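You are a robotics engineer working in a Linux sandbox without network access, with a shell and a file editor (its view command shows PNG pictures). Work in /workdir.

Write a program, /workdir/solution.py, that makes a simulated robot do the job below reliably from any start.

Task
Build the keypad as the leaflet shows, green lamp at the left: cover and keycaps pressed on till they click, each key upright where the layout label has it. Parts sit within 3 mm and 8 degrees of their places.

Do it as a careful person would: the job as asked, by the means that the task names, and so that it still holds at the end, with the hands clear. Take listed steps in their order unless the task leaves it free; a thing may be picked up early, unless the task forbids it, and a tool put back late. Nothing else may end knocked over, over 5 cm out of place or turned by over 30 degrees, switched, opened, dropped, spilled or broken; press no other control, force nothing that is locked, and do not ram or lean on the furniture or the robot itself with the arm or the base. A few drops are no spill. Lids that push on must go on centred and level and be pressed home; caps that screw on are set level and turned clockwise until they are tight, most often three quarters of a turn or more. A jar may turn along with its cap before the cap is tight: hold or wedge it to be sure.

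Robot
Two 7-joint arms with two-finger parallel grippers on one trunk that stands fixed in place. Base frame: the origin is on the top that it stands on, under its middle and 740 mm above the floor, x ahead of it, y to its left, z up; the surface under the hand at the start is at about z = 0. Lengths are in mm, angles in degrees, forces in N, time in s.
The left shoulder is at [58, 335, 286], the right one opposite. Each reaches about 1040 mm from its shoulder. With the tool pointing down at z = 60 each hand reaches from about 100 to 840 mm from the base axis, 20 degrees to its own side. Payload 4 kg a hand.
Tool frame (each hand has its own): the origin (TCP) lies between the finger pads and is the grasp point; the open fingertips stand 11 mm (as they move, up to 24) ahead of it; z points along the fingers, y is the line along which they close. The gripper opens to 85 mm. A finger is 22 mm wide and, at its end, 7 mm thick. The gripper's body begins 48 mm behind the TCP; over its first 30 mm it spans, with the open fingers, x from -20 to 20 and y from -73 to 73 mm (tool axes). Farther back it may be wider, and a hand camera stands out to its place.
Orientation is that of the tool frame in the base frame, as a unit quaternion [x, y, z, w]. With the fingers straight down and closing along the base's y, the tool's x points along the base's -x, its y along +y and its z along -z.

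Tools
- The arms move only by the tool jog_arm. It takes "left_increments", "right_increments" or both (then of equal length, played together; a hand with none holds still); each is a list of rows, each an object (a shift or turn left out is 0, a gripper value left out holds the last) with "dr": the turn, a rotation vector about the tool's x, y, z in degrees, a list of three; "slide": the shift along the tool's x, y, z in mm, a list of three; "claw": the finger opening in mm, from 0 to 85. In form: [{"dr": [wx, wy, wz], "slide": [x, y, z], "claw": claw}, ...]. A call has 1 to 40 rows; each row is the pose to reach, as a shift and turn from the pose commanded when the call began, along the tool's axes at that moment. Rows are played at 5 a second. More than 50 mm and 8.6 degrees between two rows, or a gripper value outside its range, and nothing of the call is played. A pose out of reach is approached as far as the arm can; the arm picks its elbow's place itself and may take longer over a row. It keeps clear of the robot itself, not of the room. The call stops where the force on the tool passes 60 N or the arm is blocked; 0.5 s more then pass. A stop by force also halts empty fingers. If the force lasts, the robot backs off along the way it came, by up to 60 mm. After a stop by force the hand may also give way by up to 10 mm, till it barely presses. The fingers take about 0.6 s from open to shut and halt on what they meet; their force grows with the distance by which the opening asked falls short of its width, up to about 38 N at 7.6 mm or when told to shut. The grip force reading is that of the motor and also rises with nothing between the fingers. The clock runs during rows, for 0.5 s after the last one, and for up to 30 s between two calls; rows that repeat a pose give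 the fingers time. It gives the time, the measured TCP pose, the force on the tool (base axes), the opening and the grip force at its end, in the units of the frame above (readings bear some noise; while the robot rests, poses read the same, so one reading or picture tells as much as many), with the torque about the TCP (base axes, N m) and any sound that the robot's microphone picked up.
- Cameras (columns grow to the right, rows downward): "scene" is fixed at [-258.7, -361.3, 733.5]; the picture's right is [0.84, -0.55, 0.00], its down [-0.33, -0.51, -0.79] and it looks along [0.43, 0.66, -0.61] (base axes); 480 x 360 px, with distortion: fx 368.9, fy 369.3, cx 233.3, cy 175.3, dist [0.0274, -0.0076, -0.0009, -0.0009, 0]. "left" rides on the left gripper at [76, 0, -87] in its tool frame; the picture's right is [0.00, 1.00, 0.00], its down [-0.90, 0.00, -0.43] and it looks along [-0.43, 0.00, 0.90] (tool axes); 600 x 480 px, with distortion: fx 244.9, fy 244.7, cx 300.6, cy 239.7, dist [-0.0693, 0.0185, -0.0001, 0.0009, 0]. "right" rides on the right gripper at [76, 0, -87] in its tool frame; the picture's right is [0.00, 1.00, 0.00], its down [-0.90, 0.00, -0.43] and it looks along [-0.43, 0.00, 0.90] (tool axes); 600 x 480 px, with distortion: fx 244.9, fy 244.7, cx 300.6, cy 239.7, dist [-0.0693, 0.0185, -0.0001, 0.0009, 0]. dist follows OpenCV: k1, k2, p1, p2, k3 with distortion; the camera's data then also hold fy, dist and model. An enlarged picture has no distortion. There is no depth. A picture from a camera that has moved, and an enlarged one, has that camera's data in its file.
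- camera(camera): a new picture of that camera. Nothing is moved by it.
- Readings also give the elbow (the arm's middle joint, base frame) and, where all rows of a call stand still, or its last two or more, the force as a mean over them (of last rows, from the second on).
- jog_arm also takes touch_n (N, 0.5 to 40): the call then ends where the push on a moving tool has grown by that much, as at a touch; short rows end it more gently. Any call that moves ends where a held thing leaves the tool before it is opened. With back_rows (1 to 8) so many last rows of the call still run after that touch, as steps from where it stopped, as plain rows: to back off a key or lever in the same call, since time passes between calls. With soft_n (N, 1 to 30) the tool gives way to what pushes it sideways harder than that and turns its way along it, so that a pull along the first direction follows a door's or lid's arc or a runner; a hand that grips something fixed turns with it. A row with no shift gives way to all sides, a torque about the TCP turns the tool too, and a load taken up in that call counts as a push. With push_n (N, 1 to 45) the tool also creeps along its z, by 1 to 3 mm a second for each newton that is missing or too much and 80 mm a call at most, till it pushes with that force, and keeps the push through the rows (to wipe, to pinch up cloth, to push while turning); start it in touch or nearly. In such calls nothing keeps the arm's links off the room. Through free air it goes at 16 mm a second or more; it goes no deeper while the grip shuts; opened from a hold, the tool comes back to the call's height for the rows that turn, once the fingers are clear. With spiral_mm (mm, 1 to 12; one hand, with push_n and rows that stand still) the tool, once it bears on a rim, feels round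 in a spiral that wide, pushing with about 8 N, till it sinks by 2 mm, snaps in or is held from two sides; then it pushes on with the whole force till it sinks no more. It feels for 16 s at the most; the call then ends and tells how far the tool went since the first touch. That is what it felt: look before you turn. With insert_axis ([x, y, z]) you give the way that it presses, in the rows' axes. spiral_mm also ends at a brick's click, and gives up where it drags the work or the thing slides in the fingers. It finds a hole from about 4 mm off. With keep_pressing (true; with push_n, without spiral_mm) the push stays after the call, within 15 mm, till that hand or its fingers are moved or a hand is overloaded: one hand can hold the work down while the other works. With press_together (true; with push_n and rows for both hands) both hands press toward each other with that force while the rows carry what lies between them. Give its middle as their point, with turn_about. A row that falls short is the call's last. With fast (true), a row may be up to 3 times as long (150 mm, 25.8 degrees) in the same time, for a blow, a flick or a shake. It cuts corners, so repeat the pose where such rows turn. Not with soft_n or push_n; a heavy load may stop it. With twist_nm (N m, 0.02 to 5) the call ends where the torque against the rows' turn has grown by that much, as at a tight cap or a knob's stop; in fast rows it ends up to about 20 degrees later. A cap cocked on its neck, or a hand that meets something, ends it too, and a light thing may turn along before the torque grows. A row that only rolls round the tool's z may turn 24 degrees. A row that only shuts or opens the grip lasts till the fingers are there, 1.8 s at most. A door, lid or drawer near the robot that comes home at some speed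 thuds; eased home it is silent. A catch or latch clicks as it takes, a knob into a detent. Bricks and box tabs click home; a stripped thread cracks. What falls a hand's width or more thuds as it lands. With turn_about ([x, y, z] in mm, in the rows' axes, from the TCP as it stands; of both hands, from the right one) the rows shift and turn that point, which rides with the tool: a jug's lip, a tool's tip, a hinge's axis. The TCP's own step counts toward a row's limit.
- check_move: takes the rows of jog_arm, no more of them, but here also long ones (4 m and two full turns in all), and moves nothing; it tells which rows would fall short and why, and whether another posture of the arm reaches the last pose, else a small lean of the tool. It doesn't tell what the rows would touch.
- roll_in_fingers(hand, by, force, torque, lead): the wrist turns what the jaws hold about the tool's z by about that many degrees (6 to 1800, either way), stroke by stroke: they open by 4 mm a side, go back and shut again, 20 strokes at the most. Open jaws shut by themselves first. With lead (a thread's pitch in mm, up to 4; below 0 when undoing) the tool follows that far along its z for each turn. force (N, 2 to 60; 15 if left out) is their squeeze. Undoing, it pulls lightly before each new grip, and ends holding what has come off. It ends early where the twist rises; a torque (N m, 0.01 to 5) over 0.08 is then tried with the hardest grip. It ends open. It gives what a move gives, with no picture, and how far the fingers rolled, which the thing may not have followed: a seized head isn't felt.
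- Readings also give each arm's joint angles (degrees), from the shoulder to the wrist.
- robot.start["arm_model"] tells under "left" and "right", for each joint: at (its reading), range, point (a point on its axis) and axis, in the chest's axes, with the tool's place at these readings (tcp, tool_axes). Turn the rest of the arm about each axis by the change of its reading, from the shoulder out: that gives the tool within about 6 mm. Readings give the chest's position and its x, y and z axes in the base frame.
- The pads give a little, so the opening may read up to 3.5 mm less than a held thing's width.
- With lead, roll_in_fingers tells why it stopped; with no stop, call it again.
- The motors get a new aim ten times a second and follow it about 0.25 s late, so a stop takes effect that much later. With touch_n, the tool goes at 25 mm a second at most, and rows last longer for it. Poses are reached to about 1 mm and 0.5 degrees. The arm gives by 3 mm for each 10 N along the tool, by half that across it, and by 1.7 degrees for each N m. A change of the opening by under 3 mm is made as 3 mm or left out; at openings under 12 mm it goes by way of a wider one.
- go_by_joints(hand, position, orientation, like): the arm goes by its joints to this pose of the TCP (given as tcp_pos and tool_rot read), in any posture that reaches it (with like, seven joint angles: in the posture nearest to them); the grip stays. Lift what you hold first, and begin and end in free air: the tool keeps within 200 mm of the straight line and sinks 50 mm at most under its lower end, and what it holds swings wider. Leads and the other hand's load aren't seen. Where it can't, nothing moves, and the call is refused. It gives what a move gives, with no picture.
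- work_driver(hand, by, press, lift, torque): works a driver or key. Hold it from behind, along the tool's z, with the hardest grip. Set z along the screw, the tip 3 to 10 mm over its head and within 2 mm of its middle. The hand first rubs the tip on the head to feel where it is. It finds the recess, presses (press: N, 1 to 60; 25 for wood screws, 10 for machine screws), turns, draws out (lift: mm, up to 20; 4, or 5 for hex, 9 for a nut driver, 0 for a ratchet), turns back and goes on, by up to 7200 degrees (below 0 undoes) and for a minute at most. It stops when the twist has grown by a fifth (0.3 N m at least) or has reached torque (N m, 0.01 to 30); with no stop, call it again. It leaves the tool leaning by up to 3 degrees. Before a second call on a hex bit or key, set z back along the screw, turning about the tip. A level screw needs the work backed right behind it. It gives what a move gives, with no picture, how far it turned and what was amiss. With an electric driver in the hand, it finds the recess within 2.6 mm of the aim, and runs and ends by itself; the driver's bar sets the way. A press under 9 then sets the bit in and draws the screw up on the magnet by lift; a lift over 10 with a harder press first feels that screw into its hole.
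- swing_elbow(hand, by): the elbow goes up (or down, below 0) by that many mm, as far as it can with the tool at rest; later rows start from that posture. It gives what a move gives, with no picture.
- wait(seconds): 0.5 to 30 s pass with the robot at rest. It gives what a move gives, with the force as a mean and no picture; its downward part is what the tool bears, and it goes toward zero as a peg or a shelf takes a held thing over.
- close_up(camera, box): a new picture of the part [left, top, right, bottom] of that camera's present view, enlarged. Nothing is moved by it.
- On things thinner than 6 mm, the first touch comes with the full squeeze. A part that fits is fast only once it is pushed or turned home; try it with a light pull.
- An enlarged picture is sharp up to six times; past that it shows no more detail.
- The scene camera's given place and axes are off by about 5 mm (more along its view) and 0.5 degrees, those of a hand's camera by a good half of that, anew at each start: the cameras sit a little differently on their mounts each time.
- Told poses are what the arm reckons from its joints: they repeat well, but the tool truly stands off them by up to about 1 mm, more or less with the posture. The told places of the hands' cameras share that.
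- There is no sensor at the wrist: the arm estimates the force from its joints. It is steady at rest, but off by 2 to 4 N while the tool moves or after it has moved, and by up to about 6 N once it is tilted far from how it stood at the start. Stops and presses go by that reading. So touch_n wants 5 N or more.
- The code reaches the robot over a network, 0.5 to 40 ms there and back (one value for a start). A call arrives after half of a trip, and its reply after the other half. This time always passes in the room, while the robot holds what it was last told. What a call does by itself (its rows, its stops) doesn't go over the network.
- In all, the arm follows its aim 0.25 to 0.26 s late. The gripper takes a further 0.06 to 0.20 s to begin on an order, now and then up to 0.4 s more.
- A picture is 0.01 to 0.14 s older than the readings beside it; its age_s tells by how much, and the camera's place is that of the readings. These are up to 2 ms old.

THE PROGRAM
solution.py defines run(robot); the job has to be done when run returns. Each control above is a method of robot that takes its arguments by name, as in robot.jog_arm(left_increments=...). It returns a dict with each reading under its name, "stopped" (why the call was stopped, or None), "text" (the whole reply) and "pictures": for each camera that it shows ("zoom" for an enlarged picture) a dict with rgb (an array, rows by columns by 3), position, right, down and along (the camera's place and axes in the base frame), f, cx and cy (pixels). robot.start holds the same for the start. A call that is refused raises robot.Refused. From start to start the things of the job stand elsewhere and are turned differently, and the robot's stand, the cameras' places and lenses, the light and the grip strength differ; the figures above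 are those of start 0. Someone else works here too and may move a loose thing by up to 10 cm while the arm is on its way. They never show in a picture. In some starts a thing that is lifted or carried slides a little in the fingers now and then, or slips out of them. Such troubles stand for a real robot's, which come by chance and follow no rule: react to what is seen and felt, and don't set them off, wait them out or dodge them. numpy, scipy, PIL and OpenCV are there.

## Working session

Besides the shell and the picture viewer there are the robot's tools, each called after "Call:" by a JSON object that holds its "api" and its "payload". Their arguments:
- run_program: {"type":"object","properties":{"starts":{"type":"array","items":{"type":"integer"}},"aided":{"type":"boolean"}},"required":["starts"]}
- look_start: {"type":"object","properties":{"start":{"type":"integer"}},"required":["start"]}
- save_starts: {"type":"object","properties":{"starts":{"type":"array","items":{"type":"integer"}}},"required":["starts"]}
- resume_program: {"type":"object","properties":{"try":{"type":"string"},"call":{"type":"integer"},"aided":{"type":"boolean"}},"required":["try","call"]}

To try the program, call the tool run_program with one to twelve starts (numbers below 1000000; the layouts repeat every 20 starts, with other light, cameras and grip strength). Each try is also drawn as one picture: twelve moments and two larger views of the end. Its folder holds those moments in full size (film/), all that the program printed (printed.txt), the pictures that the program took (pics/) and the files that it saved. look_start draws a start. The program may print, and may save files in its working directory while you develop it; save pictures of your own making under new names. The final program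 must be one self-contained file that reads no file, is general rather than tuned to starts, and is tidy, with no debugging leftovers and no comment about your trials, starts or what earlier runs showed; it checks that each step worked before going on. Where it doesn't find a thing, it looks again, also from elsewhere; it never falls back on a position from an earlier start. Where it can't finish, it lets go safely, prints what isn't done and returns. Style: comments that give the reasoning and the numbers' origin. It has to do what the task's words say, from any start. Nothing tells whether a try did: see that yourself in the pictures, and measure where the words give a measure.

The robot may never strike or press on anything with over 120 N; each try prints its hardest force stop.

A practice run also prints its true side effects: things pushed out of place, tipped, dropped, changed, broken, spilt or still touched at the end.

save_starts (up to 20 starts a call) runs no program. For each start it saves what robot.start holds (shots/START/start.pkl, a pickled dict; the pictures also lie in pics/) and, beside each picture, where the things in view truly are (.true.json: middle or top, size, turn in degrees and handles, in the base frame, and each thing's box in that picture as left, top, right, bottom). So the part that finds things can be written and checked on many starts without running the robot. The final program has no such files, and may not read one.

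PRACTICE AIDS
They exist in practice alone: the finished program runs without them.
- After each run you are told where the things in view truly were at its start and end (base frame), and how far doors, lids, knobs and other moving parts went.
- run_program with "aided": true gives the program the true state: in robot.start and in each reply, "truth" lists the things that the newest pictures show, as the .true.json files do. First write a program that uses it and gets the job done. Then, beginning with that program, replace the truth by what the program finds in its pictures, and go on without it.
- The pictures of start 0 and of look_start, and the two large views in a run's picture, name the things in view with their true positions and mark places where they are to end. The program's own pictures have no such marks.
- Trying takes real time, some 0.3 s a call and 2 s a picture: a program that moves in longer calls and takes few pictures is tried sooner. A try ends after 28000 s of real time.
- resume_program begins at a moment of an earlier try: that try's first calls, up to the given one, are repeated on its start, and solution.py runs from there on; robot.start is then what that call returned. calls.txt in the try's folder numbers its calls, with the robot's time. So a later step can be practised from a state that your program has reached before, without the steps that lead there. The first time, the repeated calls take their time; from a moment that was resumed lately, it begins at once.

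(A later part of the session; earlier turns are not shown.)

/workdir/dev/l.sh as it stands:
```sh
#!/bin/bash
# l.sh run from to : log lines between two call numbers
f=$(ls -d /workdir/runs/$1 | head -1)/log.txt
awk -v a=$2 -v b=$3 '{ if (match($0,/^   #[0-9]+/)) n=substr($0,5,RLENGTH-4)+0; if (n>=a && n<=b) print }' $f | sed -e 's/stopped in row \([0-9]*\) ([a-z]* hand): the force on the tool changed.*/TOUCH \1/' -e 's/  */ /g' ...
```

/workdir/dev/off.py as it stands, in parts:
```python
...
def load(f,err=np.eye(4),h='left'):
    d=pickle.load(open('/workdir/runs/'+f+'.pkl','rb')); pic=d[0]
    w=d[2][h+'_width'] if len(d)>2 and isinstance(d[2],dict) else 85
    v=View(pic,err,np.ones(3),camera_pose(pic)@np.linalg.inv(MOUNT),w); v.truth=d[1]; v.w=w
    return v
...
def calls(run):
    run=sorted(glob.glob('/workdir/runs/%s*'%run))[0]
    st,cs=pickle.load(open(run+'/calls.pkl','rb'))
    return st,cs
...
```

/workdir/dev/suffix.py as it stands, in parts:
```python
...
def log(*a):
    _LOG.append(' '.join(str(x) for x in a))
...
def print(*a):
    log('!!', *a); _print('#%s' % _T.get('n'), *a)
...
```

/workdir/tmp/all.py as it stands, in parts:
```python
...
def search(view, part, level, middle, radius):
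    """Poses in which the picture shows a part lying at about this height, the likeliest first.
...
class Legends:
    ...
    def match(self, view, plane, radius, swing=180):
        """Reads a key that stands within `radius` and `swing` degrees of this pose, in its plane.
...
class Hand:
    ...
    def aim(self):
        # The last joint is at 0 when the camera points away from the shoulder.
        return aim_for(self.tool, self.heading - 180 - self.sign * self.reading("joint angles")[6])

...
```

```bash
cd /workdir && dev/l.sh 045_start27 76 104 210; echo; dev/l.sh 045_start17 48 60 200
```

```text
 #76 camera 
 measure back plate 8 [15.16 95.59 -0.18 16.41 0.71 1.5 ] ('vs guess', array([ 3.07, 0.25, -0.18, -1.59, 0.71, 1.5 ])) [([11.0, 92.0, 7.0], -163.0, 0, [0.0, 15.0])]
 measure back plate 8 [15.15 95.67 -0.16 16.42 0.65 2.32] ('vs guess', array([ 0.02, 0.09, 0.01, 0.01, -0.06, 0.81])) [([11.0, 92.0, 7.0], -163.0, 0, [0.0, 15.0])]
 #77 t=130.7 r 11 [138.1 14.9 121.1 -60.22 22.23] F [-0.1, -0.4, 0.3] w 85.3 0.1 j [45, 20, -20, 134, -38, 19, 93] 
 #78 close_up [63, 0, 399, 268]
 measure back plate 8 [ 18.07 94.77 -0.04 -163.41 -0.45 -0.31] ('vs guess', array([-2.54, 1.68, 0.22, 0.18, 0.2 , 2. ])) [([11.0, 92.0, 7.0], -163.0, 0, [0.0, 15.0])]
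 measure back plate 8 [ 18.01 94.58 0.36 -163.54 -0.1 0.35] ('vs guess', array([ 0.11, 0.16, 0.41, -0.12, 0.34, 0.66])) [([11.0, 92.0, 7.0], -163.0, 0, [0.0, 15.0])]
 sight_jig [ 0.33 -0.29 -0. 0.03]
 #79 t=133.8 r 10 [ 149.3 81.1 110.9 -113.44 -6.42] F [0.1, -0.2, -1.4] w 63.2 0.2 j [96, 35, 30, 102, -21, 55, 9] 
 #80 t=134.9 r swing_elbow [ 149.1 81.3 111. -113.44 -6.42] F [0.2, -0.2, 0.3] w 63.2 0.2 j [90, 34, 19, 102, -14, 53, 3] right hand out of reach, approached as far as the arm can: row 1
 #81 t=137.4 r 10 [ 62. 107.1 49.1 -163.26 -28.44] F [0.8, -0.1, 1.2] w 63.2 0.1 j [85, 48, 18, 96, -41, 64, -26] 
 #82 t=138.6 r swing_elbow [ 62.1 107.3 49.3 -163.15 -28.33] F [0.4, -0.8, -0.5] w 63.2 0.0 j [79, 47, 9, 96, -35, 60, -31] right hand out of reach, approached as far as the arm can: row 1
 #83 close_up [107, 31, 494, 341]
 measure back plate 5 [ 16.22 94.12 -1.28 -163.5 0.16 0.22] ('vs guess', array([ 1.84, -0.08, -1.65, 0.04, 0.26, -0.13])) [([11.0, 92.0, 7.0], -163.0, 0, [0.0, 15.0])]
 #84 t=141.3 r 11 [ 60.8 107.3 23.3 -163.83 -27.86] F [0.5, -0.3, 1.0] w 63.2 0.1 j [79, 50, 9, 96, -36, 57, -30] 
 #85 t=142.6 r 2 [ 60.8 107.4 23.5 -163.83 -27.86] F [0.7, 0.0, 1.6] w 56.0 33.3 j [79, 50, 9, 96, -36, 57, -30] 
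 #86 t=144.1 r 5 [ 60.9 106.8 35.7 -163.72 -27.85] F [0.0, -1.7, 0.5] w 56.0 33.7 j [79, 48, 9, 96, -35, 58, -31] 
 #87 t=145.6 r 9 [ 109.6 155.1 96.6 -159.45 -28.12] F [0.0, -2.3, 1.1] w 45.2 0.1 j [76, 49, 10, 79, -29, 75, -34] stopped in row 4 (right hand): the held thing left the tool; the commanded pose is now the meas
!! laying the back plate: stopped in row 4 (right hand): the held thing left the tool; the commanded pose is now the measured one; trying again
 #88 t=146.9 r 2 [ 109.7 155. 96.3 -159.45 -28.12] F [0.2, -2.1, 0.0] w 64.1 0.1 j [76, 49, 10, 79, -29, 75, -34] 
 #89 t=147.8 r 2 [ 109.6 155. 97.3 -159.45 -28.12] F [0.8, -1.6, 0.3] w 64.1 0.0 j [76, 49, 10, 79, -29, 75, -34] 
 #90 t=150.9 r 10 [ 169.8 64.8 100.6 -106.83 -0.32] F [1.4, 0.2, -1.1] w 85.3 0.0 j [78, 30, 5, 110, -4, 40, 3] 
 #91 t=153.4 r 10 [141.9 12.9 121.2 -60.04 22.01] F [1.6, -1.0, 1.5] w 85.3 0.0 j [29, 23, -38, 133, -14, 16, 68] 
 #92 t=154.7 r swing_elbow [141.1 13.5 121.9 -60.14 22. ] F [0.6, 0.3, -2.4] w 85.3 0.0 j [36, 21, -30, 133, -26, 18, 81] right hand out of reach, approached as far as the arm can: row 1
 #93 close_up [63, 0, 399, 268]
 measure back plate 8 [ 24.88 96.71 0.72 -163.2 0.19 0.64] ('vs guess', array([-7.19, -0.09, 0.37, 0.34, 0.29, 0.3 ])) [([18.0, 94.0, 7.0], -163.0, 0, [0.0, 15.0])]
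 measure back plate 8 [ 24.87 96.66 0.81 -163.23 0.27 0.76] ('vs guess', array([ 0.02, 0.04, 0.09, -0.03, 0.08, 0.12])) [([18.0, 94.0, 7.0], -163.0, 0, [0.0, 15.0])]
 sight_jig [ 0.12 -0.28 -0. 0.02]
 #94 t=156.6 r swing_elbow [141.6 13.3 121.6 -60.14 22. ] F [0.4, -0.3, 0.7] w 85.3 0.1 j [48, 19, -14, 133, -42, 22, 97] right hand out of reach, approached as far as the arm can: row 1
 #95 t=159.3 r 10 [ 197.4 54.5 99.1 -113.51 -2.42] F [1.5, 1.0, -0.9] w 63.2 0.0 j [94, 34, 35, 109, -26, 47, 22] 
 #96 t=160.3 r swing_elbow [ 197.4 54.5 99.4 -113.51 -2.26] F [-0.4, -0.5, -1.8] w 63.2 0.0 j [90, 33, 29, 109, -22, 46, 18] right hand out of reach, approached as far as the arm can: row 1
 #97 t=162.6 r 9 [ 67.1 109.7 48.5 -162.98 -11.75] F [0.2, -0.6, 0.0] w 63.2 0.0 j [102, 44, 32, 103, -42, 53, -30] 
 #98 t=164.0 r swing_elbow [ 67. 109.6 48.5 -162.87 -11.64] F [-0.8, 0.1, -2.8] w 63.2 0.1 j [91, 41, 14, 103, -28, 46, -42] right hand out of reach, approached as far as the arm can: row 1
 #99 close_up [94, 60, 509, 392]
 measure back plate 5 [ 24.01 96.43 -1.31 -163. 0.39 0.85] ('vs guess', array([ 0.9 , -0.05, -2.12, 0.23, 0.13, 0.08])) [([18.0, 94.0, 7.0], -163.0, 0, [0.0, 15.0])]
 #100 t=166.8 r 11 [ 65. 108.7 22.5 -163.24 -11.71] F [1.2, -0.5, 0.5] w 63.2 0.1 j [90, 44, 12, 104, -29, 42, -40] 
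 #101 t=167.9 r 2 [ 65.3 109.8 23.1 -163.13 -11.7 ] F [1.3, -1.0, -0.3] w 56.0 33.4 j [90, 44, 12, 104, -29, 42, -40] 
 #102 t=169.4 r 5 [ 65. 109.2 34.5 -163.13 -11.59] F [0.6, -1.2, -1.2] w 56.0 33.8 j [90, 43, 13, 104, -28, 44, -41] 
 #103 t=171.9 r 9 [ 207.7 191.2 111.5 -140.31 -11.75] F [-0.7, -0.8, 0.8] w 56.0 33.8 j [76, 49, 12, 70, -15, 73, -22] 
 #104 t=174.2 r 9 [274.5 -18.4 55.5 -90.67 -11.94] F [0.5, -2.3, -1.6] w 56.0 33.1 j [63, 38, 5, 108, 4, 45, 27] 

 #48 t=85.8 l 12 [324.8 431.6 55.6 -90.23 -11.85] F [-0.7, -0.4, -0.1] w 56.0 36.7 j [-25, 29, 9, 131, -30, 30, -29] 
 #49 close_up [26, 0, 565, 431]
 measure back plate 6 [323.25 388.07 33.72 -90.15 1.21 0.54] ('vs guess', array([-1.08, -1.45, 2.26, 0.07, 1.06, 0.35])) [([324.0, 381.0, 38.0], -90.0, 1, [30.0, 47.0])]
 sight_jig [-0.4 -0.23 0.15 -0.05]
 #50 t=86.8 l 2 [327.5 431.1 52.2 -89.92 -12.99] F [-0.1, -2.0, -1.7] w 56.0 36.6 j [-26, 30, 9, 130, -30, 31, -28] 
 #51 close_up [15, 0, 556, 432]
 measure back plate 6 [325.54 388.08 33.33 -89.47 0.88 0.43] ('vs guess', array([-0.95, -0.56, 2.13, 0.37, 0.82, 0.09])) [([327.0, 380.0, 36.0], -90.0, 1, [27.0, 45.0])]
 sight_jig [ 0.33 -0.08 -0.13 0. ]
 #52 t=87.8 l 2 [327.5 431.2 48.7 -90.34 -14.13] F [-0.9, 0.1, -0.9] w 56.0 36.8 j [-28, 31, 8, 130, -31, 31, -27] 
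 #53 close_up [3, 0, 560, 445]
 measure back plate 6 [324.63 388.73 31.95 -89.92 0.37 0.26] ('vs guess', array([-0.89, -0.54, 1.27, -0.03, 0.62, -0.05])) [([326.0, 380.0, 34.0], -91.0, 2, [23.0, 45.0])]
 sight_jig [-0.26 0. -0.19 -0.02]
 #54 t=88.8 l 2 [328.4 431.1 41.2 -90.33 -14.06] F [-1.3, 0.7, 6.4] w 56.0 36.9 j [-29, 32, 6, 130, -32, 29, -25] 
 #55 close_up [6, 0, 543, 429]
 measure back plate 6 [325.07 390.31 26.06 -89.51 3.08 0.88] ('vs guess', array([-1.68, -0.65, 1.7 , 0.34, 2.66, -0.12])) [([327.0, 380.0, 25.0], -91.0, 1, [17.0, 33.0])]
 sight_jig [0.01 0.14 0.17 0.05]
 #56 t=89.7 l 2 [329.6 431.6 40.7 -90.85 -16.99] F [-6.9, 3.9, 26.8] w 56.0 37.0 j [-32, 34, 6, 128, -32, 33, -23] 
!! laying the back plate: the left arm fell short of its aim; trying again
 #57 t=92.8 l 13 [ 79. 677.2 27.8 -100.15 -13.53] F [0.2, 0.1, 1.1] w 56.0 37.1 j [-73, 41, 18, 112, -13, 42, 19] 
 #58 t=94.0 l 2 [ 79. 677. 26.6 -100.27 -13.02] F [-0.8, -0.5, -0.7] w 64.0 0.0 j [-73, 41, 18, 113, -14, 42, 20] 
 #59 t=95.7 l 6 [ 79.6 677.4 90.6 -100.27 -13.02] F [-1.0, -0.1, -1.7] w 64.0 0.1 j [-71, 33, 20, 111, -10, 51, 17] 
 #60 t=99.0 l 14 [ 9.1 637.3 109.5 -179.97 9.76] F [1.0, 0.9, -0.1] w 85.1 0.2 j [-120, 22, -14, 126, -7, 36, 113] 
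```

```bash
cd /workdir && for r in runs/045_*; do echo $r $(grep -c pop $r/log.txt) $(grep -c snap $r/log.txt); done;  awk '/== pressing the cover/,/== key 1 of the far/' runs/045_start49/log.txt | sed -e 's/  */ /g' | cut -c1-200; awk '/== key 2 of the far/,/== key 3 of the far/' runs/045_start49/log.txt | sed -e 's/  */ /g' | cut -c1-200 | tail -9
```

```text
runs/045_start16 0 0
runs/045_start17 0 17
runs/045_start18 2 19
runs/045_start22 6 23
runs/045_start23 0 17
runs/045_start27 2 3
runs/045_start31 2 19
runs/045_start34 0 9
runs/045_start36 1 2
runs/045_start45 0 2
runs/045_start47 2 3
runs/045_start49 2 18
== pressing the cover on
 #158 t=238.2 l 5 [273.7 539.1 67.1 -0.11 0.11] F [-1.1, 0.1, 1.0] w 0.0 28.9 j [-31, 26, 17, 133, -18, 24, -116] 
 #159 t=239.4 l 3 [ 275.9 538.8 57.4 -359.66 -0.34] F [0.1, -1.0, 3.2] w 0.0 28.9 j [-32, 27, 16, 134, -20, 21, -116] 
 #160 t=242.1 l 11 [ 276.4 538.8 54.5 -359.65 -0.46] F [-2.0, -1.9, 19.3] w 0.0 25.7 j [-33, 28, 15, 134, -20, 20, -115] 
 #161 t=243.4 l 4 [ 276.3 538.9 54.2 -359.65 -0.46] F [-3.0, -2.2, 25.6] w 0.0 25.3 j [-33, 28, 15, 134, -20, 20, -115] heard: snap
 #162 t=245.7 l 9 [ 276.5 539.8 67.4 -359.65 -0.46] F [-0.4, -0.3, -1.2] w 0.0 28.7 j [-32, 25, 16, 133, -17, 23, -118] heard: pop
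 #163 t=246.9 l 3 [274.5 538.4 56.9 -0.23 0.23] F [-1.0, 1.2, 2.2] w 0.0 28.8 j [-34, 27, 14, 133, -18, 22, -117] 
 #164 t=249.8 l 12 [275.5 538.6 54.6 -0.23 0.23] F [-2.8, -0.9, 16.9] w 0.0 25.9 j [-34, 28, 14, 133, -18, 22, -116] 
 #165 t=251.1 l 4 [275.5 538.5 54.1 -0.23 0.23] F [-5.1, -0.9, 25.7] w 0.0 25.8 j [-34, 28, 14, 133, -18, 22, -116] heard: snap
 #166 t=253.4 l 9 [276.7 538.8 67.4 -0.23 0.23] F [0.7, 1.6, 0.0] w 0.0 28.7 j [-32, 26, 16, 132, -17, 25, -118] 
== checking the cover
 #167 t=255.0 l 5 [336.6 539.2 96.4 -0.1 9.87] F [0.8, -1.2, 0.3] w 85.0 0.0 j [-16, 30, 24, 115, -8, 45, -137] 
 #168 close_up [68, 0, 530, 369]
 measure cover 8 [275.83 539.19 19.89 -90.01 -0.37 -0.09] ('vs guess', array([ 0.06, 0.75, -0.81, -0.01, -0.2 , -0.05])) [([276.0, 538.0, 29.0], -90.0, 0, [20.0, 37.0])]
 measure cover 8 [275.82 539.2 19.88 -90.01 -0.38 -0.1 ] ('vs guess', array([-0.01, -0.01, -0.01, -0. , -0.01, -0.01])) [([276.0, 538.0, 29.0], -90.0, 0, [20.0, 37.0])]
 sight_jig [ 0.03 0.19 -0.06 0. ]
== key 1 of the far row
 #207 t=342.5 l 2 [ 292.5 607.9 64.8 -180.13 -22.49] F [-0.7, 0.4, 2.8] w 22.2 0.1 j [-33, 40, 8, 106, 12, 52, 32] heard: snap
 #208 t=344.0 l 5 [ 293. 607.7 79.5 -180.13 -22.37] F [0.8, -1.3, 0.5] w 22.2 0.0 j [-33, 38, 8, 106, 12, 55, 32] 
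 #209 close_up [242, 199, 357, 291]
 read 1 0.93 other 0.77 [285.37 607.87 30.5 -89.92 0. 0. ] vs guess [-1.16 -3.78 0.1 ] [([286.0, 607.0, 39.0], -90.0, 0, [31.0, 46.0])]
 #210 t=345.9 l 6 [ 289.3 606.5 82.1 -179.89 0. ] F [1.5, 1.4, -0.2] w 0.0 25.7 j [-51, 28, -1, 121, 1, 32, 49] 
 #211 t=347.0 l 3 [ 288.8 606.4 71.3 -179.89 -0.11] F [1.5, -0.4, 0.5] w 0.0 25.8 j [-51, 29, -1, 121, 1, 30, 49] 
 #212 t=349.7 l 11 [ 289.4 606.9 69.7 -179.89 0. ] F [0.1, -3.8, 18.0] w 0.0 26.8 j [-51, 29, -1, 122, 1, 29, 49] 
 #213 t=351.9 l 8 [ 289.3 606.6 82. -179.89 0. ] F [1.1, -0.7, -0.1] w 0.0 25.4 j [-52, 28, -1, 121, 1, 32, 49] 
== key 3 of the far row
```

```bash
cd /workdir && grep -n -E "heard|^==" runs/045_start49/log.txt | sed -e 's/  */ /g' -e 's/j \[[^]]*\]//' | cut -c1-150 | sed -n '6,22p'; dev/l.sh 045_start49 178 207 215 | cut -c1-215
```

```text
247:== pressing the cover on
251: #161 t=243.4 l 4 [ 276.3 538.9 54.2 -359.65 -0.46] F [-3.0, -2.2, 25.6] w 0.0 25.3  heard: snap
252: #162 t=245.7 l 9 [ 276.5 539.8 67.4 -359.65 -0.46] F [-0.4, -0.3, -1.2] w 0.0 28.7  heard: pop
255: #165 t=251.1 l 4 [275.5 538.5 54.1 -0.23 0.23] F [-5.1, -0.9, 25.7] w 0.0 25.8  heard: snap
257:== checking the cover
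263:== key 1 of the far row
291: #192 t=302.3 l 11 [ 289.6 634.2 69.2 -180. 0.11] F [-1.0, -1.4, 16.3] w 0.0 25.6  heard: snap
293:== key 2 of the far row
308: #206 t=340.8 l 2 [ 292.7 607.9 64.7 -180.02 -22.49] F [-1.0, -2.1, 13.4] w 16.8 35.7  the left tool went since the first touch: [-2.9, 2.2, -3.3]
309: #207 t=342.5 l 2 [ 292.5 607.9 64.8 -180.13 -22.49] F [-0.7, 0.4, 2.8] w 22.2 0.1  heard: snap
317:== key 3 of the far row
341: #234 t=398.5 l 4 [ 289.9 579.8 68.3 -179.77 -0.11] F [-2.9, -4.0, 28.6] w 0.0 25.9  heard: snap
343:== key 4 of the far row
365: #254 t=435.6 l 4 [ 289.3 552.9 68.3 -180. 0.11] F [-0.6, -1.3, 29.0] w 0.0 25.6  heard: snap
367:== key 5 of the far row
390: #275 t=475.4 l 11 [289.5 526.1 68.9 -90.16 0. ] F [-0.8, -1.9, 17.1] w 0.0 25.6  heard: snap
392:== key 6 of the far row
 #178 t=276.0 l 5 [ 251. 180.3 48.9 -183.37 -11.95] F [-0.2, -1.0, 0.9] w 16.8 35.4 j [17, 31, -18, 133, 7, 28, -37] 
 #179 t=279.4 l 14 [ 292.1 633.8 71.4 -179.76 -12.17] F [0.4, -0.2, 1.3] w 16.8 35.3 j [-49, 35, -5, 109, 16, 46, 33] 
 #180 close_up [235, 226, 360, 326]
 read 0 0.86 other 0.56 [288.59 633.44 38.71 -89.59 -0.09 -0.17] vs guess [ 0.29 -0.07 0.17] [([289.0, 633.0, 46.0], -90.0, 0, [39.0, 54.0])]
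 #181 t=280.4 l 2 [ 293.2 634. 71.6 -180.22 -12.06] F [-0.5, 0.1, 1.5] w 16.8 35.8 j [-49, 35, -5, 109, 16, 46, 33] 
 #182 t=281.4 l 2 [ 293.1 634.1 72.5 -180.22 -12.06] F [0.2, -1.2, -0.3] w 16.8 35.9 j [-49, 35, -5, 109, 16, 46, 33] 
 #183 t=282.3 l 2 [ 292.1 633.7 71.5 -180.37 -11.59] F [0.4, 0.0, 0.6] w 16.8 35.8 j [-50, 35, -5, 110, 16, 45, 33] 
 #184 t=283.2 l 2 [ 291.9 634.1 71.6 -180.33 -12.06] F [0.8, -0.9, 0.1] w 16.8 35.6 j [-50, 35, -5, 109, 16, 45, 33] 
 #185 t=285.9 l 11 [ 292.5 633.9 67.3 -180.33 -11.93] F [1.0, 0.3, 2.7] w 16.8 36.0 j [-49, 36, -5, 109, 16, 45, 33] TOUCH 11
 #186 t=294.2 l 2 [ 293.8 631.8 64.7 -179.11 -12.74] F [-1.2, 1.1, 3.3] w 16.8 35.1 j [-48, 36, -4, 109, 16, 45, 31] the left tool went since the first touch: [1.2, -2.2, -2.5] | stopped in row 2 (left hand): it san
 #187 t=295.3 l 2 [ 293.7 631.8 64.6 -179.11 -12.74] F [-0.6, 0.9, 2.2] w 22.2 0.0 j [-48, 36, -4, 109, 16, 45, 31] 
 #188 t=296.9 l 5 [ 294.3 632. 82.9 -179. -12.74] F [0.8, -0.6, 0.8] w 22.2 0.0 j [-48, 34, -4, 108, 16, 48, 32] 
 #189 close_up [237, 206, 354, 300]
 read 0 0.94 other 0.67 [288.76 631.87 30.5 -88.68 0. 0. ] vs guess [ 1.84 -0.4 1.34] [([290.0, 631.0, 39.0], -89.0, 0, [32.0, 47.0])]
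 #190 t=298.5 l 5 [ 288.3 633. 82. -180. 0.11] F [1.3, 0.6, 1.8] w 0.0 25.4 j [-61, 30, -11, 117, 10, 34, 44] 
 #191 t=299.6 l 3 [ 289.9 633.9 72.1 -180.11 -0. ] F [0.2, -0.1, 0.1] w 0.0 25.8 j [-61, 31, -10, 117, 10, 32, 43] 
 #192 t=302.3 l 11 [ 289.6 634.2 69.2 -180. 0.11] F [-1.0, -1.4, 16.3] w 0.0 25.6 j [-60, 32, -10, 117, 10, 32, 43] heard: snap
 #193 t=304.5 l 8 [ 290. 634.4 82.2 -180.11 0.11] F [-0.4, 0.8, -1.1] w 0.0 26.1 j [-61, 30, -11, 117, 10, 34, 44] 
== key 2 of the far row
 #194 t=307.8 l 14 [ 205.2 179.3 59.9 -177.26 -22.38] F [-1.3, -1.1, 3.8] w 32.0 0.1 j [12, 33, -21, 133, -3, 34, -32] 
 #195 t=309.0 l swing_elbow [ 205.4 179.5 60.1 -177.24 -22.27] F [0.5, -2.0, 1.2] w 32.0 0.1 j [20, 31, -10, 134, -12, 35, -22] left hand out of reach, approached as far as the arm can: row 1
 #196 close_up [239, 192, 352, 282]
 read 1 0.92 other 0.78 [200.82 180.68 4. -87.91 0. 0. ] vs guess [-0.66 0.14 -0.8 ] [([200.0, 180.0, 12.0], -88.0, 0, [4.0, 19.0])]
 #197 t=311.9 l 10 [ 206.3 181.1 37.7 -177.78 -21.79] F [0.6, -2.1, 1.5] w 32.0 0.0 j [21, 35, -10, 134, -12, 30, -22] 
 #198 t=313.0 l 2 [ 206.3 181.1 37.7 -177.78 -21.79] F [0.5, -2.2, 1.7] w 16.8 36.1 j [21, 35, -10, 134, -12, 30, -22] 
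 #199 t=314.5 l 5 [ 206.3 181.2 49.3 -177.75 -21.79] F [-0.3, -2.3, 0.1] w 16.8 36.0 j [21, 33, -10, 134, -11, 33, -22] 
 #200 t=317.6 l 13 [ 294.9 607.4 75.7 -180.04 -22.37] F [-0.5, -1.3, 2.0] w 16.8 35.5 j [-33, 38, 8, 105, 11, 54, 32] 
 #201 close_up [240, 219, 358, 313]
 read 1 0.84 other 0.66 [288.8 607.4 42.06 -89.84 0.23 -0.37] vs guess [ 0.13 -0.27 0.2 ] [([289.0, 606.0, 50.0], -89.0, 1, [42.0, 57.0])]
 #202 t=318.8 l 2 [ 295.3 606. 73. -180. -21.68] F [0.0, -2.5, 3.7] w 16.8 35.9 j [-33, 38, 8, 106, 11, 53, 32] 
 #203 t=319.7 l 2 [ 295.1 606.9 71.8 -180.52 -22.15] F [0.2, -0.6, 1.9] w 16.8 35.7 j [-33, 39, 8, 106, 11, 54, 32] 
 #204 t=320.6 l 2 [ 294.9 606.9 72.9 -180.09 -22.01] F [0.1, -0.4, 2.0] w 16.8 35.8 j [-33, 38, 8, 106, 11, 53, 32] 
 #205 t=323.6 l 12 [ 295.1 605.8 68.3 -180.07 -22.01] F [-0.5, 1.2, 2.4] w 16.8 36.0 j [-33, 39, 8, 106, 11, 52, 31] TOUCH 12
 #206 t=340.8 l 2 [ 292.7 607.9 64.7 -180.02 -22.49] F [-1.0, -2.1, 13.4] w 16.8 35.7 j [-33, 40, 8, 106, 12, 52, 32] the left tool went since the first touch: [-2.9, 2.2, -3.3] | heard: pop
 #207 t=342.5 l 2 [ 292.5 607.9 64.8 -180.13 -22.49] F [-0.7, 0.4, 2.8] w 22.2 0.1 j [-33, 40, 8, 106, 12, 52, 32] heard: snap
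```

```bash
cd /workdir && cat tmp/d1.py | head -30; python3 tmp/d1.py 044 045
```

```text
import sys,re,glob,numpy as np
np.set_printoptions(suppress=True,precision=1,linewidth=200)
def nums(s): return np.array([float(x) for x in s.split()])
for d in sorted(sum((glob.glob('/workdir/runs/%s*'%a) for a in sys.argv[1:]),[])):
    L=open(d+'/log.txt').read().split('\n'); last={}; snd=[]; stage=''; after=None
    for i,l in enumerate(L):
        if l.startswith('=='): stage=l
        m=re.match(r'  measure (back|circ|dome|cove).* 8 \[([^\]]*)\].*\)\) (.*)',l)
        if m and L[i+1].startswith('  sight_jig'):
            p=nums(m[2]); sj=nums(re.findall(r'\[([^\]]*)\]',L[i+1])[0]); p[0]-=sj[1]; p[1]+=sj[0]; p[2]-=sj[2]
            if 'laying' in stage: last[m[1]]=p
            elif 'checking' in stage: after=p
        if 'pressing' in stage and 'heard' in l: snd.append(l.split('heard: ')[1][:9]+('%d'%float(re.search(r'F \[.*, (.*?)\] w',l)[1]) if 'snap' in l else ''))
    if len(last)==4 and snd:
        P=last['back']; f=lambda p:np.r_[p[0]-P[0],p[1]-P[1],p[2],(p[3]-P[3]+90)%180-90,p[4:]]
        print(d[-11:],'circ',f(last['circ'])[:2],'dome',f(last['dome']),'cover',f(last['cove']),'rel',(f(last['cove'])-f(last['dome']))[[0,1,3]],'after',None if after is None else f(after)[:3],snd[:4])
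044_start19 circ [ 0.3 -0.7] dome [-0.2 -2.1 21.1  0.1  0.3 -0.5] cover [-1.2 -1.  21.2 -0.5  0.3  0.5] rel [-1.   1.1 -0.5] after [-0.9 -0.5 19.5] ['snap24', 'pop', 'snap21', 'pop']
044_start28 circ [ 0.4 -0.6] dome [ 1.3 -0.5 21.1 -0.1 -0.   0.1] cover [ 0.9  0.1 20.7  0.2 -0.8 -0. ] rel [-0.4  0.6  0.3] after [ 0.6  0.2 19.5] ['snap21']
045_start17 circ [ 0.1 -0. ] dome [-0.1 -0.7 21.3  0.1  0.5 -0.6] cover [-0.4 -1.  20.8 -0.4  0.8  0.1] rel [-0.2 -0.3 -0.5] after [-0.2 -0.1 19.5] ['snap23']
045_start18 circ [-0.3  0.4] dome [ 0.4 -1.5 21.1  0.   0.1  2. ] cover [-0.1 -1.8 20.9 -0.3  0.4  0.7] rel [-0.6 -0.3 -0.3] after [-0.2 -0.6 19.7] ['snap23', 'pop', 'snap26', 'pop']
045_start22 circ [-0.5 -0.1] dome [ 0.5 -0.2 20.6  0.1  0.2  2.1] cover [-0.4 -1.2 20.8  0.1  0.7  0.4] rel [-0.9 -1.  -0.1] after [-0.7 -0.5 19.4] ['snap23', 'pop', 'snap26', 'pop']
045_start23 circ [-0.3 -0.6] dome [ 0.8 -0.1 20.7  0.1  0.2  1.8] cover [ 0.  -1.1 20.8 -0.2  0.2  1.2] rel [-0.8 -1.  -0.3] after [-0.7 -1.1 19.5] ['snap16']
045_start27 circ [-0.1 -0.4] dome [ 0.6 -0.3 21.4  0.  -0.1  0.2] cover [-0.5  0.2 21.4 -0.3 -0.1  0.5] rel [-1.1  0.5 -0.3] after [-0.6 -0.5 20.2] ['snap21', 'pop', 'snap23', 'pop']
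045_start31 circ [ 0.4 -0.2] dome [ 0.5 -0.7 21.3 -0.  -0.  -1.1] cover [ 0.2 -0.2 20.5 -0.3 -0.   1.3] rel [-0.3  0.5 -0.3] after [-0.3 -0.3 19.4] ['snap19', 'pop', 'snap19', 'pop']
045_start34 circ [-0.8 -0.7] dome [-0.1 -0.4 21.1 -0.1  0.1 -1.1] cover [-0.2 -0.3 21.5 -0.  -0.1  1.9] rel [-0.1  0.   0.1] after [-0.1 -1.  19.6] ['snap24']
045_start36 circ [-0.2  0.1] dome [-0.3 -1.4 21.5  0.1  0.  -0.4] cover [-0.8 -1.7 21.2 -0.2  0.8  0.2] rel [-0.5 -0.3 -0.3] after [ 0.  -1.5 19.9] ['snap26', 'pop', 'snap13']
045_start45 circ [ 0.3 -0.8] dome [ 0.4 -1.9 21.4  0.1  0.8  0.1] cover [-0.1 -1.5 21.2  0.2  0.1  0.2] rel [-0.5  0.4  0.1] after [-0.  -1.1 19.9] ['snap25']
045_start47 circ [ 0.2 -0.5] dome [ 1.   0.6 20.9  0.1 -0.7 -0.3] cover [ 0.8 -0.1 21.3 -0.2 -0.   0.4] rel [-0.2 -0.7 -0.3] after [-0.2 -0.6 20.4] ['snap14', 'pop', 'snap17', 'pop']
045_start49 circ [ 0.5 -0.2] dome [ 1.2 -0.1 20.9  0.2 -0.1  0. ] cover [ 0.6 -0.  20.7  0.1 -0.2 -0. ] rel [-0.7  0.1 -0.1] after [ 1.2  0.1 19.9] ['snap25', 'pop', 'snap25']
```

```bash
cd /workdir && cat > tmp/g1.py <<'EOF'
import sys,re,glob,numpy as np
np.set_printoptions(suppress=True,precision=2,linewidth=200)
def nums(s): return np.array([float(x) for x in s.replace(',',' ').split()])
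R={}
for d in sorted(sum((glob.glob('/workdir/runs/%s*'%a) for a in sys.argv[1:]),[])):
    L=open(d+'/log.txt').read().split('\n'); last={}; stage=''; cal={}; h='l'; pops=0
    for i,l in enumerate(L):
        if l.startswith('=='): stage=l
        m=re.match(r'   #\d+ t=\S+ ([lr]) \S+ \[([^\]]*)\]',l)
        if m: h=m[1]; aim=nums(m[2])
        if l.startswith('  calibrate'): cal[h]=nums(re.findall(r'\[([^\]]*)\]',l)[1])
        if 'pressing' in stage and 'pop' in l: pops+=1
        m=re.match(r'  measure (back|circ|dome|cove).* 8 \[([^\]]*)\].*\)\) \[\(\[([^\]]*)\]',l)
        if m and L[i+1].startswith('  sight_jig') and ('laying' in stage or 'checking' in stage):
            p=nums(m[2]); sj=nums(re.findall(r'\[([^\]]*)\]',L[i+1])[0]); p[0]-=sj[1]; p[1]+=sj[0]; p[2]-=sj[2]
            t=nums(m[3]); nx=275 if cal[h][0]<300 else 325
            if abs(t[0]-nx)<3 and abs(t[1]-cal[h][1])<10: last[m[1]+('2' if 'checking' in stage else '')]=np.r_[p[0]-cal[h][0],t[0]-nx,p[1]-t[1],p[2],(aim[3]+45)%360//90]
    if 'cove' in last: print(d[-11:],pops,*['%s %4.1f/%d'%(k,v[0],v[1]) for k,v in last.items()])
    for k,v in last.items(): R.setdefault(k,[]).append(v)
for k,v in R.items():
    v=np.array(v); print(k,len(v),'measured x %.2f true x %.2f  sd of diff %.2f | y meas-true %.2f | z %.2f'%(v[:,0].mean(),v[:,1].mean(),(v[:,0]-v[:,1]).std(),v[:,2].mean(),v[:,3].mean()), {int(q):round(float((v[v[:,4]==q,0]-v[v[:,4]==q,1]).mean()),2) for q in set(v[:,4])})
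EOF
python3 tmp/g1.py 028 037 038 044 045
```

```text
/028_start1 0 back  0.4/1 circ  0.4/1 dome  0.9/1 cove  0.2/1
028_start10 0 back -0.5/0 circ -1.1/-1 dome  0.1/0 cove -1.0/-1
028_start11 15 back  0.0/1 circ  0.3/1 dome  1.0/1 cove -0.2/0
028_start12 0 back -0.4/0 circ -0.5/0 dome  0.4/1 cove -1.1/-1
/028_start2 0 back -0.4/0 circ -0.3/0 dome  0.2/1 cove -0.5/0
/028_start4 0 back -0.6/0 circ -0.8/-1 dome  0.0/0 cove -0.8/0
/028_start5 0 back -0.6/0 circ -0.4/0 dome  0.2/0 cove -0.0/0
/028_start6 0 back  0.3/1 circ  0.2/1 dome  0.9/1 cove  0.2/1
/028_start7 1 back -0.1/1 circ -0.2/0 dome  0.8/1 cove  0.4/0
/028_start8 0 back -0.3/0 circ  0.1/0 dome  0.7/1 cove -0.7/0
/028_start9 0 back  0.1/0 circ -0.1/0 dome  0.8/1 cove  0.0/0
037_start14 0 back  0.6/0 circ -0.2/0 dome  0.8/1 cove  0.5/1 cove2  0.3/1
038_start13 0 back -0.2/0 circ -0.1/0 dome  0.4/0 cove  0.8/1 cove2  0.5/0
038_start15 2 back -0.5/0 circ -0.8/-1 dome -0.2/0 cove -0.8/0 cove2 -0.9/-1
038_start17 0 back  0.1/0 circ  0.1/0 dome -0.1/0 cove -0.6/0
038_start25 1 back -0.2/0 circ -0.4/0 dome  0.7/1 cove  0.3/0 cove2  0.5/1
038_start27 0 back -0.3/0 circ -0.4/0 dome  0.6/0 cove  0.5/0 cove2  0.5/0
038_start28 30 back -0.1/1 circ  0.1/0 dome  1.1/1 cove -0.1/0
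038_start29 0 back -0.4/0 circ -0.3/0 dome  0.4/0 cove -0.7/0 cove2 -0.1/0
038_start31 0 back  0.3/1 circ  0.3/0 dome  1.0/1 cove  0.6/1 cove2  0.4/1
044_start19 2 back -0.1/0 circ  0.2/0 dome -0.3/0 cove -1.3/-1 cove2 -1.0/-1
044_start28 0 back -0.2/1 circ  0.2/0 dome  1.1/1 cove  0.7/1 cove2  0.4/1
045_start17 0 back -0.3/0 circ -0.2/0 dome -0.4/0 cove -0.6/0 cove2 -0.5/0
045_start18 2 back  0.2/0 circ -0.1/0 dome  0.6/1 cove  0.1/0 cove2  0.0/0
045_start22 6 back  0.1/0 circ -0.3/0 dome  0.6/1 cove -0.3/0 cove2 -0.6/0
045_start23 0 back  0.0/0 circ -0.3/0 dome  0.8/1 cove  0.0/0 cove2 -0.7/0
045_start27 2 back  0.1/0 circ -0.1/0 dome  0.7/1 cove -0.4/0 cove2 -0.5/0
045_start31 2 back  0.3/1 circ  0.6/1 dome  0.8/1 cove  0.5/1 cove2 -0.0/0
045_start34 0 back  0.2/0 circ -0.6/0 dome  0.1/0 cove -0.0/0 cove2  0.0/0
045_start36 1 back  0.2/0 circ  0.0/0 dome -0.1/0 cove -0.5/0 cove2  0.3/1
045_start45 0 back -0.2/0 circ  0.1/0 dome  0.2/0 cove -0.3/0 cove2 -0.2/0
045_start47 2 back -0.2/0 circ  0.0/0 dome  0.8/1 cove  0.6/1 cove2 -0.4/0
045_start49 1 back -0.5/0 circ -0.0/0 dome  0.8/1 cove  0.1/0 cove2  0.8/1
back 37 measured x -0.10 true x 0.24  sd of diff 0.41 | y meas-true 6.53 | z 12.82 {0: -0.74, 2: -0.27}
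circ 37 measured x -0.13 true x 0.05  sd of diff 0.28 | y meas-true 0.00 | z 19.98 {0: 0.01, 2: -0.22}
dome 37 measured x 0.37 true x 0.49  sd of diff 0.29 | y meas-true -0.25 | z 21.00 {0: -0.05, 2: -0.14}
cove 33 measured x -0.14 true x 0.15  sd of diff 0.35 | y meas-true -0.17 | z 20.73 {0: -0.28, 2: -0.3}
cove2 20 measured x -0.05 true x 0.20  sd of diff 0.37 | y meas-true -0.03 | z 19.50 {0: -0.29, 2: -0.25}
```

```bash
cd /workdir && cat > tmp/g2.py <<'EOF'
import sys,re,glob,numpy as np,pickle
for d in sorted(sum((glob.glob('/workdir/runs/%s*'%a) for a in sys.argv[1:]),[])):
    L=open(d+'/log.txt').read().split('\n'); stage=''; pops=0; n=None; pre=post=None; fs=[]
    for i,l in enumerate(L):
        if l.startswith('=='): stage=l
        if l.startswith('   #'): n=int(l.split()[0][1:])
        if 'pressing' in stage and 'pop' in l: pops+=1
        if 'pressing' in stage and 'snap' in l: fs.append(re.search(r'F (\[.*?\])',l)[1]+'z%s'%re.search(r'\[\s*\S+\s+\S+\s+(\S+)',l)[1])
        if 'close_up' in l and 'laying the cover' in stage: pre=n
        if 'close_up' in l and 'checking' in stage and post is None: post=n
    if not fs: continue
    cs=pickle.load(open(d+'/calls.pkl','rb'))[1]
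    def tr(n):
        if n is None: return ''
        T={t['name'].split()[-2 if 'sheet' in t['name'] else -1][:4]:t for t in cs[n-1][2].get('truth',[]) if 'key' not in t['name'].split()[-1]}
        c=T['cove']; o='cover %s %s tilt %s'%([int(x) for x in c['centre']],[int(x) for x in c['foot_top_z']],c['tilt'])
        for k in ('plat','circ','dome'):
            if k in T: o+=' %s %s%s'%(k[0],[int(a-b) for a,b in zip(T[k]['centre'][:2],c['centre'][:2])],[int(x) for x in T[k]['foot_top_z']] if k=='dome' else '')
        return o
    print(d[-11:],pops,tr(pre),'|',tr(post),fs[0])
EOF
python3 tmp/g2.py 028 037 038 044 045 | sort -k2,2n | cut -c1-230
```

```text
/028_start1 0 cover [326, 238, 29] [21, 37] tilt 0 p [0, -6] c [-1, 0] d [0, 0][21, 26] |  [-0.1, 4.5, 15.1]z54.8
/028_start2 0 cover [325, 188, 29] [21, 37] tilt 0 p [0, -6] c [0, 0] d [1, 0][21, 26] |  [-3.2, 1.9, 25.0]z54.7
/028_start4 0 cover [325, 288, 29] [21, 37] tilt 0 p [0, -6] c [-1, 0] d [0, 0][21, 26] |  [-2.7, 1.7, 23.1]z54.8
/028_start5 0 cover [325, -12, 29] [21, 37] tilt 0 p [0, -6] c [-1, 0] d [0, 0][21, 26] |  [-1.8, 2.2, 17.1]z54.9
/028_start6 0 cover [326, 388, 29] [21, 37] tilt 0 p [-1, -6] c [-1, -1] d [0, -1][21, 26] |  [0.4, 0.5, 16.0]z55.
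/028_start8 0 cover [275, 538, 29] [21, 37] tilt 0 p [0, -6] c [-1, 1] d [0, 1][21, 26] |  [-1.3, -4.2, 14.6]z55.1
/028_start9 0 cover [275, 538, 29] [21, 37] tilt 0 p [0, -6] c [0, 1] d [1, 1][21, 26] |  [-2.5, -3.0, 23.7]z54.8
028_start10 0 cover [324, 338, 29] [21, 37] tilt 0 p [1, -6] c [0, 0] d [1, 0][21, 26] |  [-2.6, 0.1, 23.1]z54.8
028_start12 0 cover [324, 287, 29] [21, 37] tilt 0 p [1, -6] c [0, 0] d [0, 0][21, 26] |  [-1.0, -0.8, 17.8]z55.1
037_start14 0 cover [276, 237, 29] [21, 37] tilt 0 p [0, -6] c [0, -1] d [0, 0][21, 26] | cover [276, 237, 28] [20, 36] tilt 0 p [0, -6] c [0, 0] d [0, 0][21, 26] [-1.7, 0.3, 25.9]z54.8
038_start13 0 cover [326, 88, 29] [21, 37] tilt 0 p [-1, -6] c [0, 0] d [0, 1][21, 26] | cover [325, 88, 28] [20, 36] tilt 0 p [0, -6] c [1, 0] d [1, 0][21, 26] [-3.5, 4.0, 16.8]z54.8
038_start27 0 cover [275, -62, 29] [21, 37] tilt 0 p [0, -6] c [1, 1] d [0, 1][21, 26] | cover [275, -62, 28] [20, 36] tilt 0 p [0, -6] c [1, 0] d [0, 0][21, 26] [0.6, -5.8, 19.2]z55.1
038_start29 0 cover [275, 538, 29] [21, 37] tilt 0 p [0, -7] c [-1, 0] d [0, 0][21, 26] | cover [275, 538, 28] [20, 36] tilt 0 p [0, -6] c [-1, 0] d [0, 0][21, 26] [-1.5, -3.9, 21.5]z54.8
038_start31 0 cover [326, 338, 29] [21, 37] tilt 0 p [0, -6] c [-1, 0] d [0, 0][21, 26] | cover [326, 338, 28] [20, 36] tilt 0 p [0, -6] c [-1, 0] d [0, 0][21, 26] [-2.3, 0.9, 15.1]z54.9
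044_start28 0 cover [276, 537, 29] [21, 37] tilt 0 p [0, -6] c [0, 0] d [0, 0][21, 26] | cover [276, 537, 28] [20, 36] tilt 0 p [0, -6] c [0, 0] d [0, 0][21, 26] [-4.0, -3.0, 21.9]z53.5
045_start17 0 cover [325, 387, 29] [21, 37] tilt 0 p [0, -6] c [-1, 0] d [0, 0][21, 26] | cover [325, 387, 28] [20, 36] tilt 0 p [0, -6] c [0, 0] d [1, 0][21, 26] [-3.2, 1.8, 23.3]z53.2
045_start23 0 cover [325, 288, 29] [21, 37] tilt 0 p [0, -6] c [0, -1] d [0, -1][21, 26] | cover [325, 288, 28] [20, 36] tilt 0 p [0, -6] c [0, -1] d [0, -1][21, 26] [-1.9, 2.2, 16.4]z53.5
045_start34 0 cover [275, 238, 29] [21, 37] tilt 0 p [0, -7] c [-1, -1] d [1, 0][21, 26] | cover [275, 237, 28] [20, 36] tilt 0 p [0, -6] c [0, 0] d [1, 1][21, 26] [-1.2, 0.5, 24.6]z54.6
045_start45 0 cover [325, -13, 29] [21, 37] tilt 0 p [0, -6] c [-1, 0] d [0, 0][21, 26] | cover [325, -13, 28] [20, 36] tilt 0 p [0, -6] c [0, 0] d [0, 0][21, 26] [-2.8, 8.3, 25.3]z53.4
/028_start7 1 cover [275, -62, 29] [21, 37] tilt 0 p [0, -6] c [0, 0] d [1, 0][21, 26] |  [-0.9, -1.2, 17.1]z55.5
038_start25 1 cover [325, -12, 29] [21, 37] tilt 0 p [0, -6] c [0, 1] d [1, 1][21, 26] | cover [326, -12, 28] [20, 36] tilt 0 p [0, -6] c [-1, 1] d [0, 1][21, 26] [-2.3, 1.3, 12.6]z55.3
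045_start36 1 cover [325, -213, 29] [21, 37] tilt 0 p [-1, -6] c [-1, 0] d [0, -1][21, 26] | cover [326, -213, 28] [20, 36] tilt 0 p [0, -6] c [-1, 0] d [0, -1][21, 26] [-3.3, -0.6, 26.4]z54.3
045_start49 1 cover [275, 538, 29] [21, 37] tilt 0 p [0, -6] c [0, 1] d [1, 1][21, 26] | cover [276, 538, 29] [20, 37] tilt 0 p [0, -6] c [-1, 0] d [0, 0][21, 26] [-3.0, -2.2, 25.6]z54.2
038_start15 2 cover [325, 288, 29] [21, 37] tilt 0 p [-1, -6] c [-1, 1] d [0, 1][21, 26] | cover [324, 288, 28] [20, 36] tilt 0 p [1, -6] c [0, 0] d [1, 0][21, 26] [0.5, 0.0, 19.0]z55.7
044_start19 2 cover [324, 238, 30] [21, 39] tilt 0 p [1, -6] c [0, 0] d [0, 0][21, 26] | cover [324, 238, 28] [20, 36] tilt 0 p [0, -6] c [0, 0] d [0, 0][21, 26] [-1.1, 0.1, 24.1]z53.5
045_start18 2 cover [325, 387, 29] [21, 37] tilt 0 p [0, -6] c [0, 0] d [1, 0][21, 26] | cover [324, 387, 28] [20, 36] tilt 0 p [0, -6] c [0, 0] d [1, 0][21, 26] [-4.5, -0.1, 23.5]z54.1
045_start27 2 cover [275, -62, 29] [21, 37] tilt 0 p [0, -6] c [-1, 1] d [0, 1][21, 26] | cover [275, -62, 28] [20, 36] tilt 0 p [0, -6] c [-1, 0] d [0, 1][21, 26] [-3.9, -3.5, 21.4]z54.1
045_start31 2 cover [326, 338, 29] [21, 37] tilt 0 p [0, -6] c [-1, 0] d [0, 0][21, 26] | cover [325, 338, 28] [20, 36] tilt 0 p [0, -6] c [0, 0] d [1, 0][21, 26] [-1.7, 0.8, 19.6]z54.1
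045_start47 2 cover [276, -62, 29] [21, 37] tilt 0 p [0, -6] c [-1, 0] d [0, 0][21, 26] | cover [275, -62, 28] [20, 36] tilt 0 p [0, -6] c [0, 0] d [0, 0][21, 26] [-3.1, -3.3, 14.9]z54.2
045_start22 6 cover [325, 188, 29] [21, 37] tilt 0 p [0, -6] c [-1, 0] d [1, 0][21, 26] | cover [325, 187, 28] [20, 36] tilt 0 p [0, -6] c [-1, 0] d [0, 0][21, 26] [-2.6, 0.7, 23.3]z54.2
028_start11 15 cover [325, 338, 29] [21, 37] tilt 0 p [1, -6] c [0, 0] d [1, 1][21, 26] |  [-3.3, -0.8, 16.3]z55.4
038_start28 30 cover [275, 538, 29] [21, 37] tilt 0 p [1, -6] c [0, 0] d [1, 1][21, 26] |  [-3.5, -4.6, 22.6]z55.2
```

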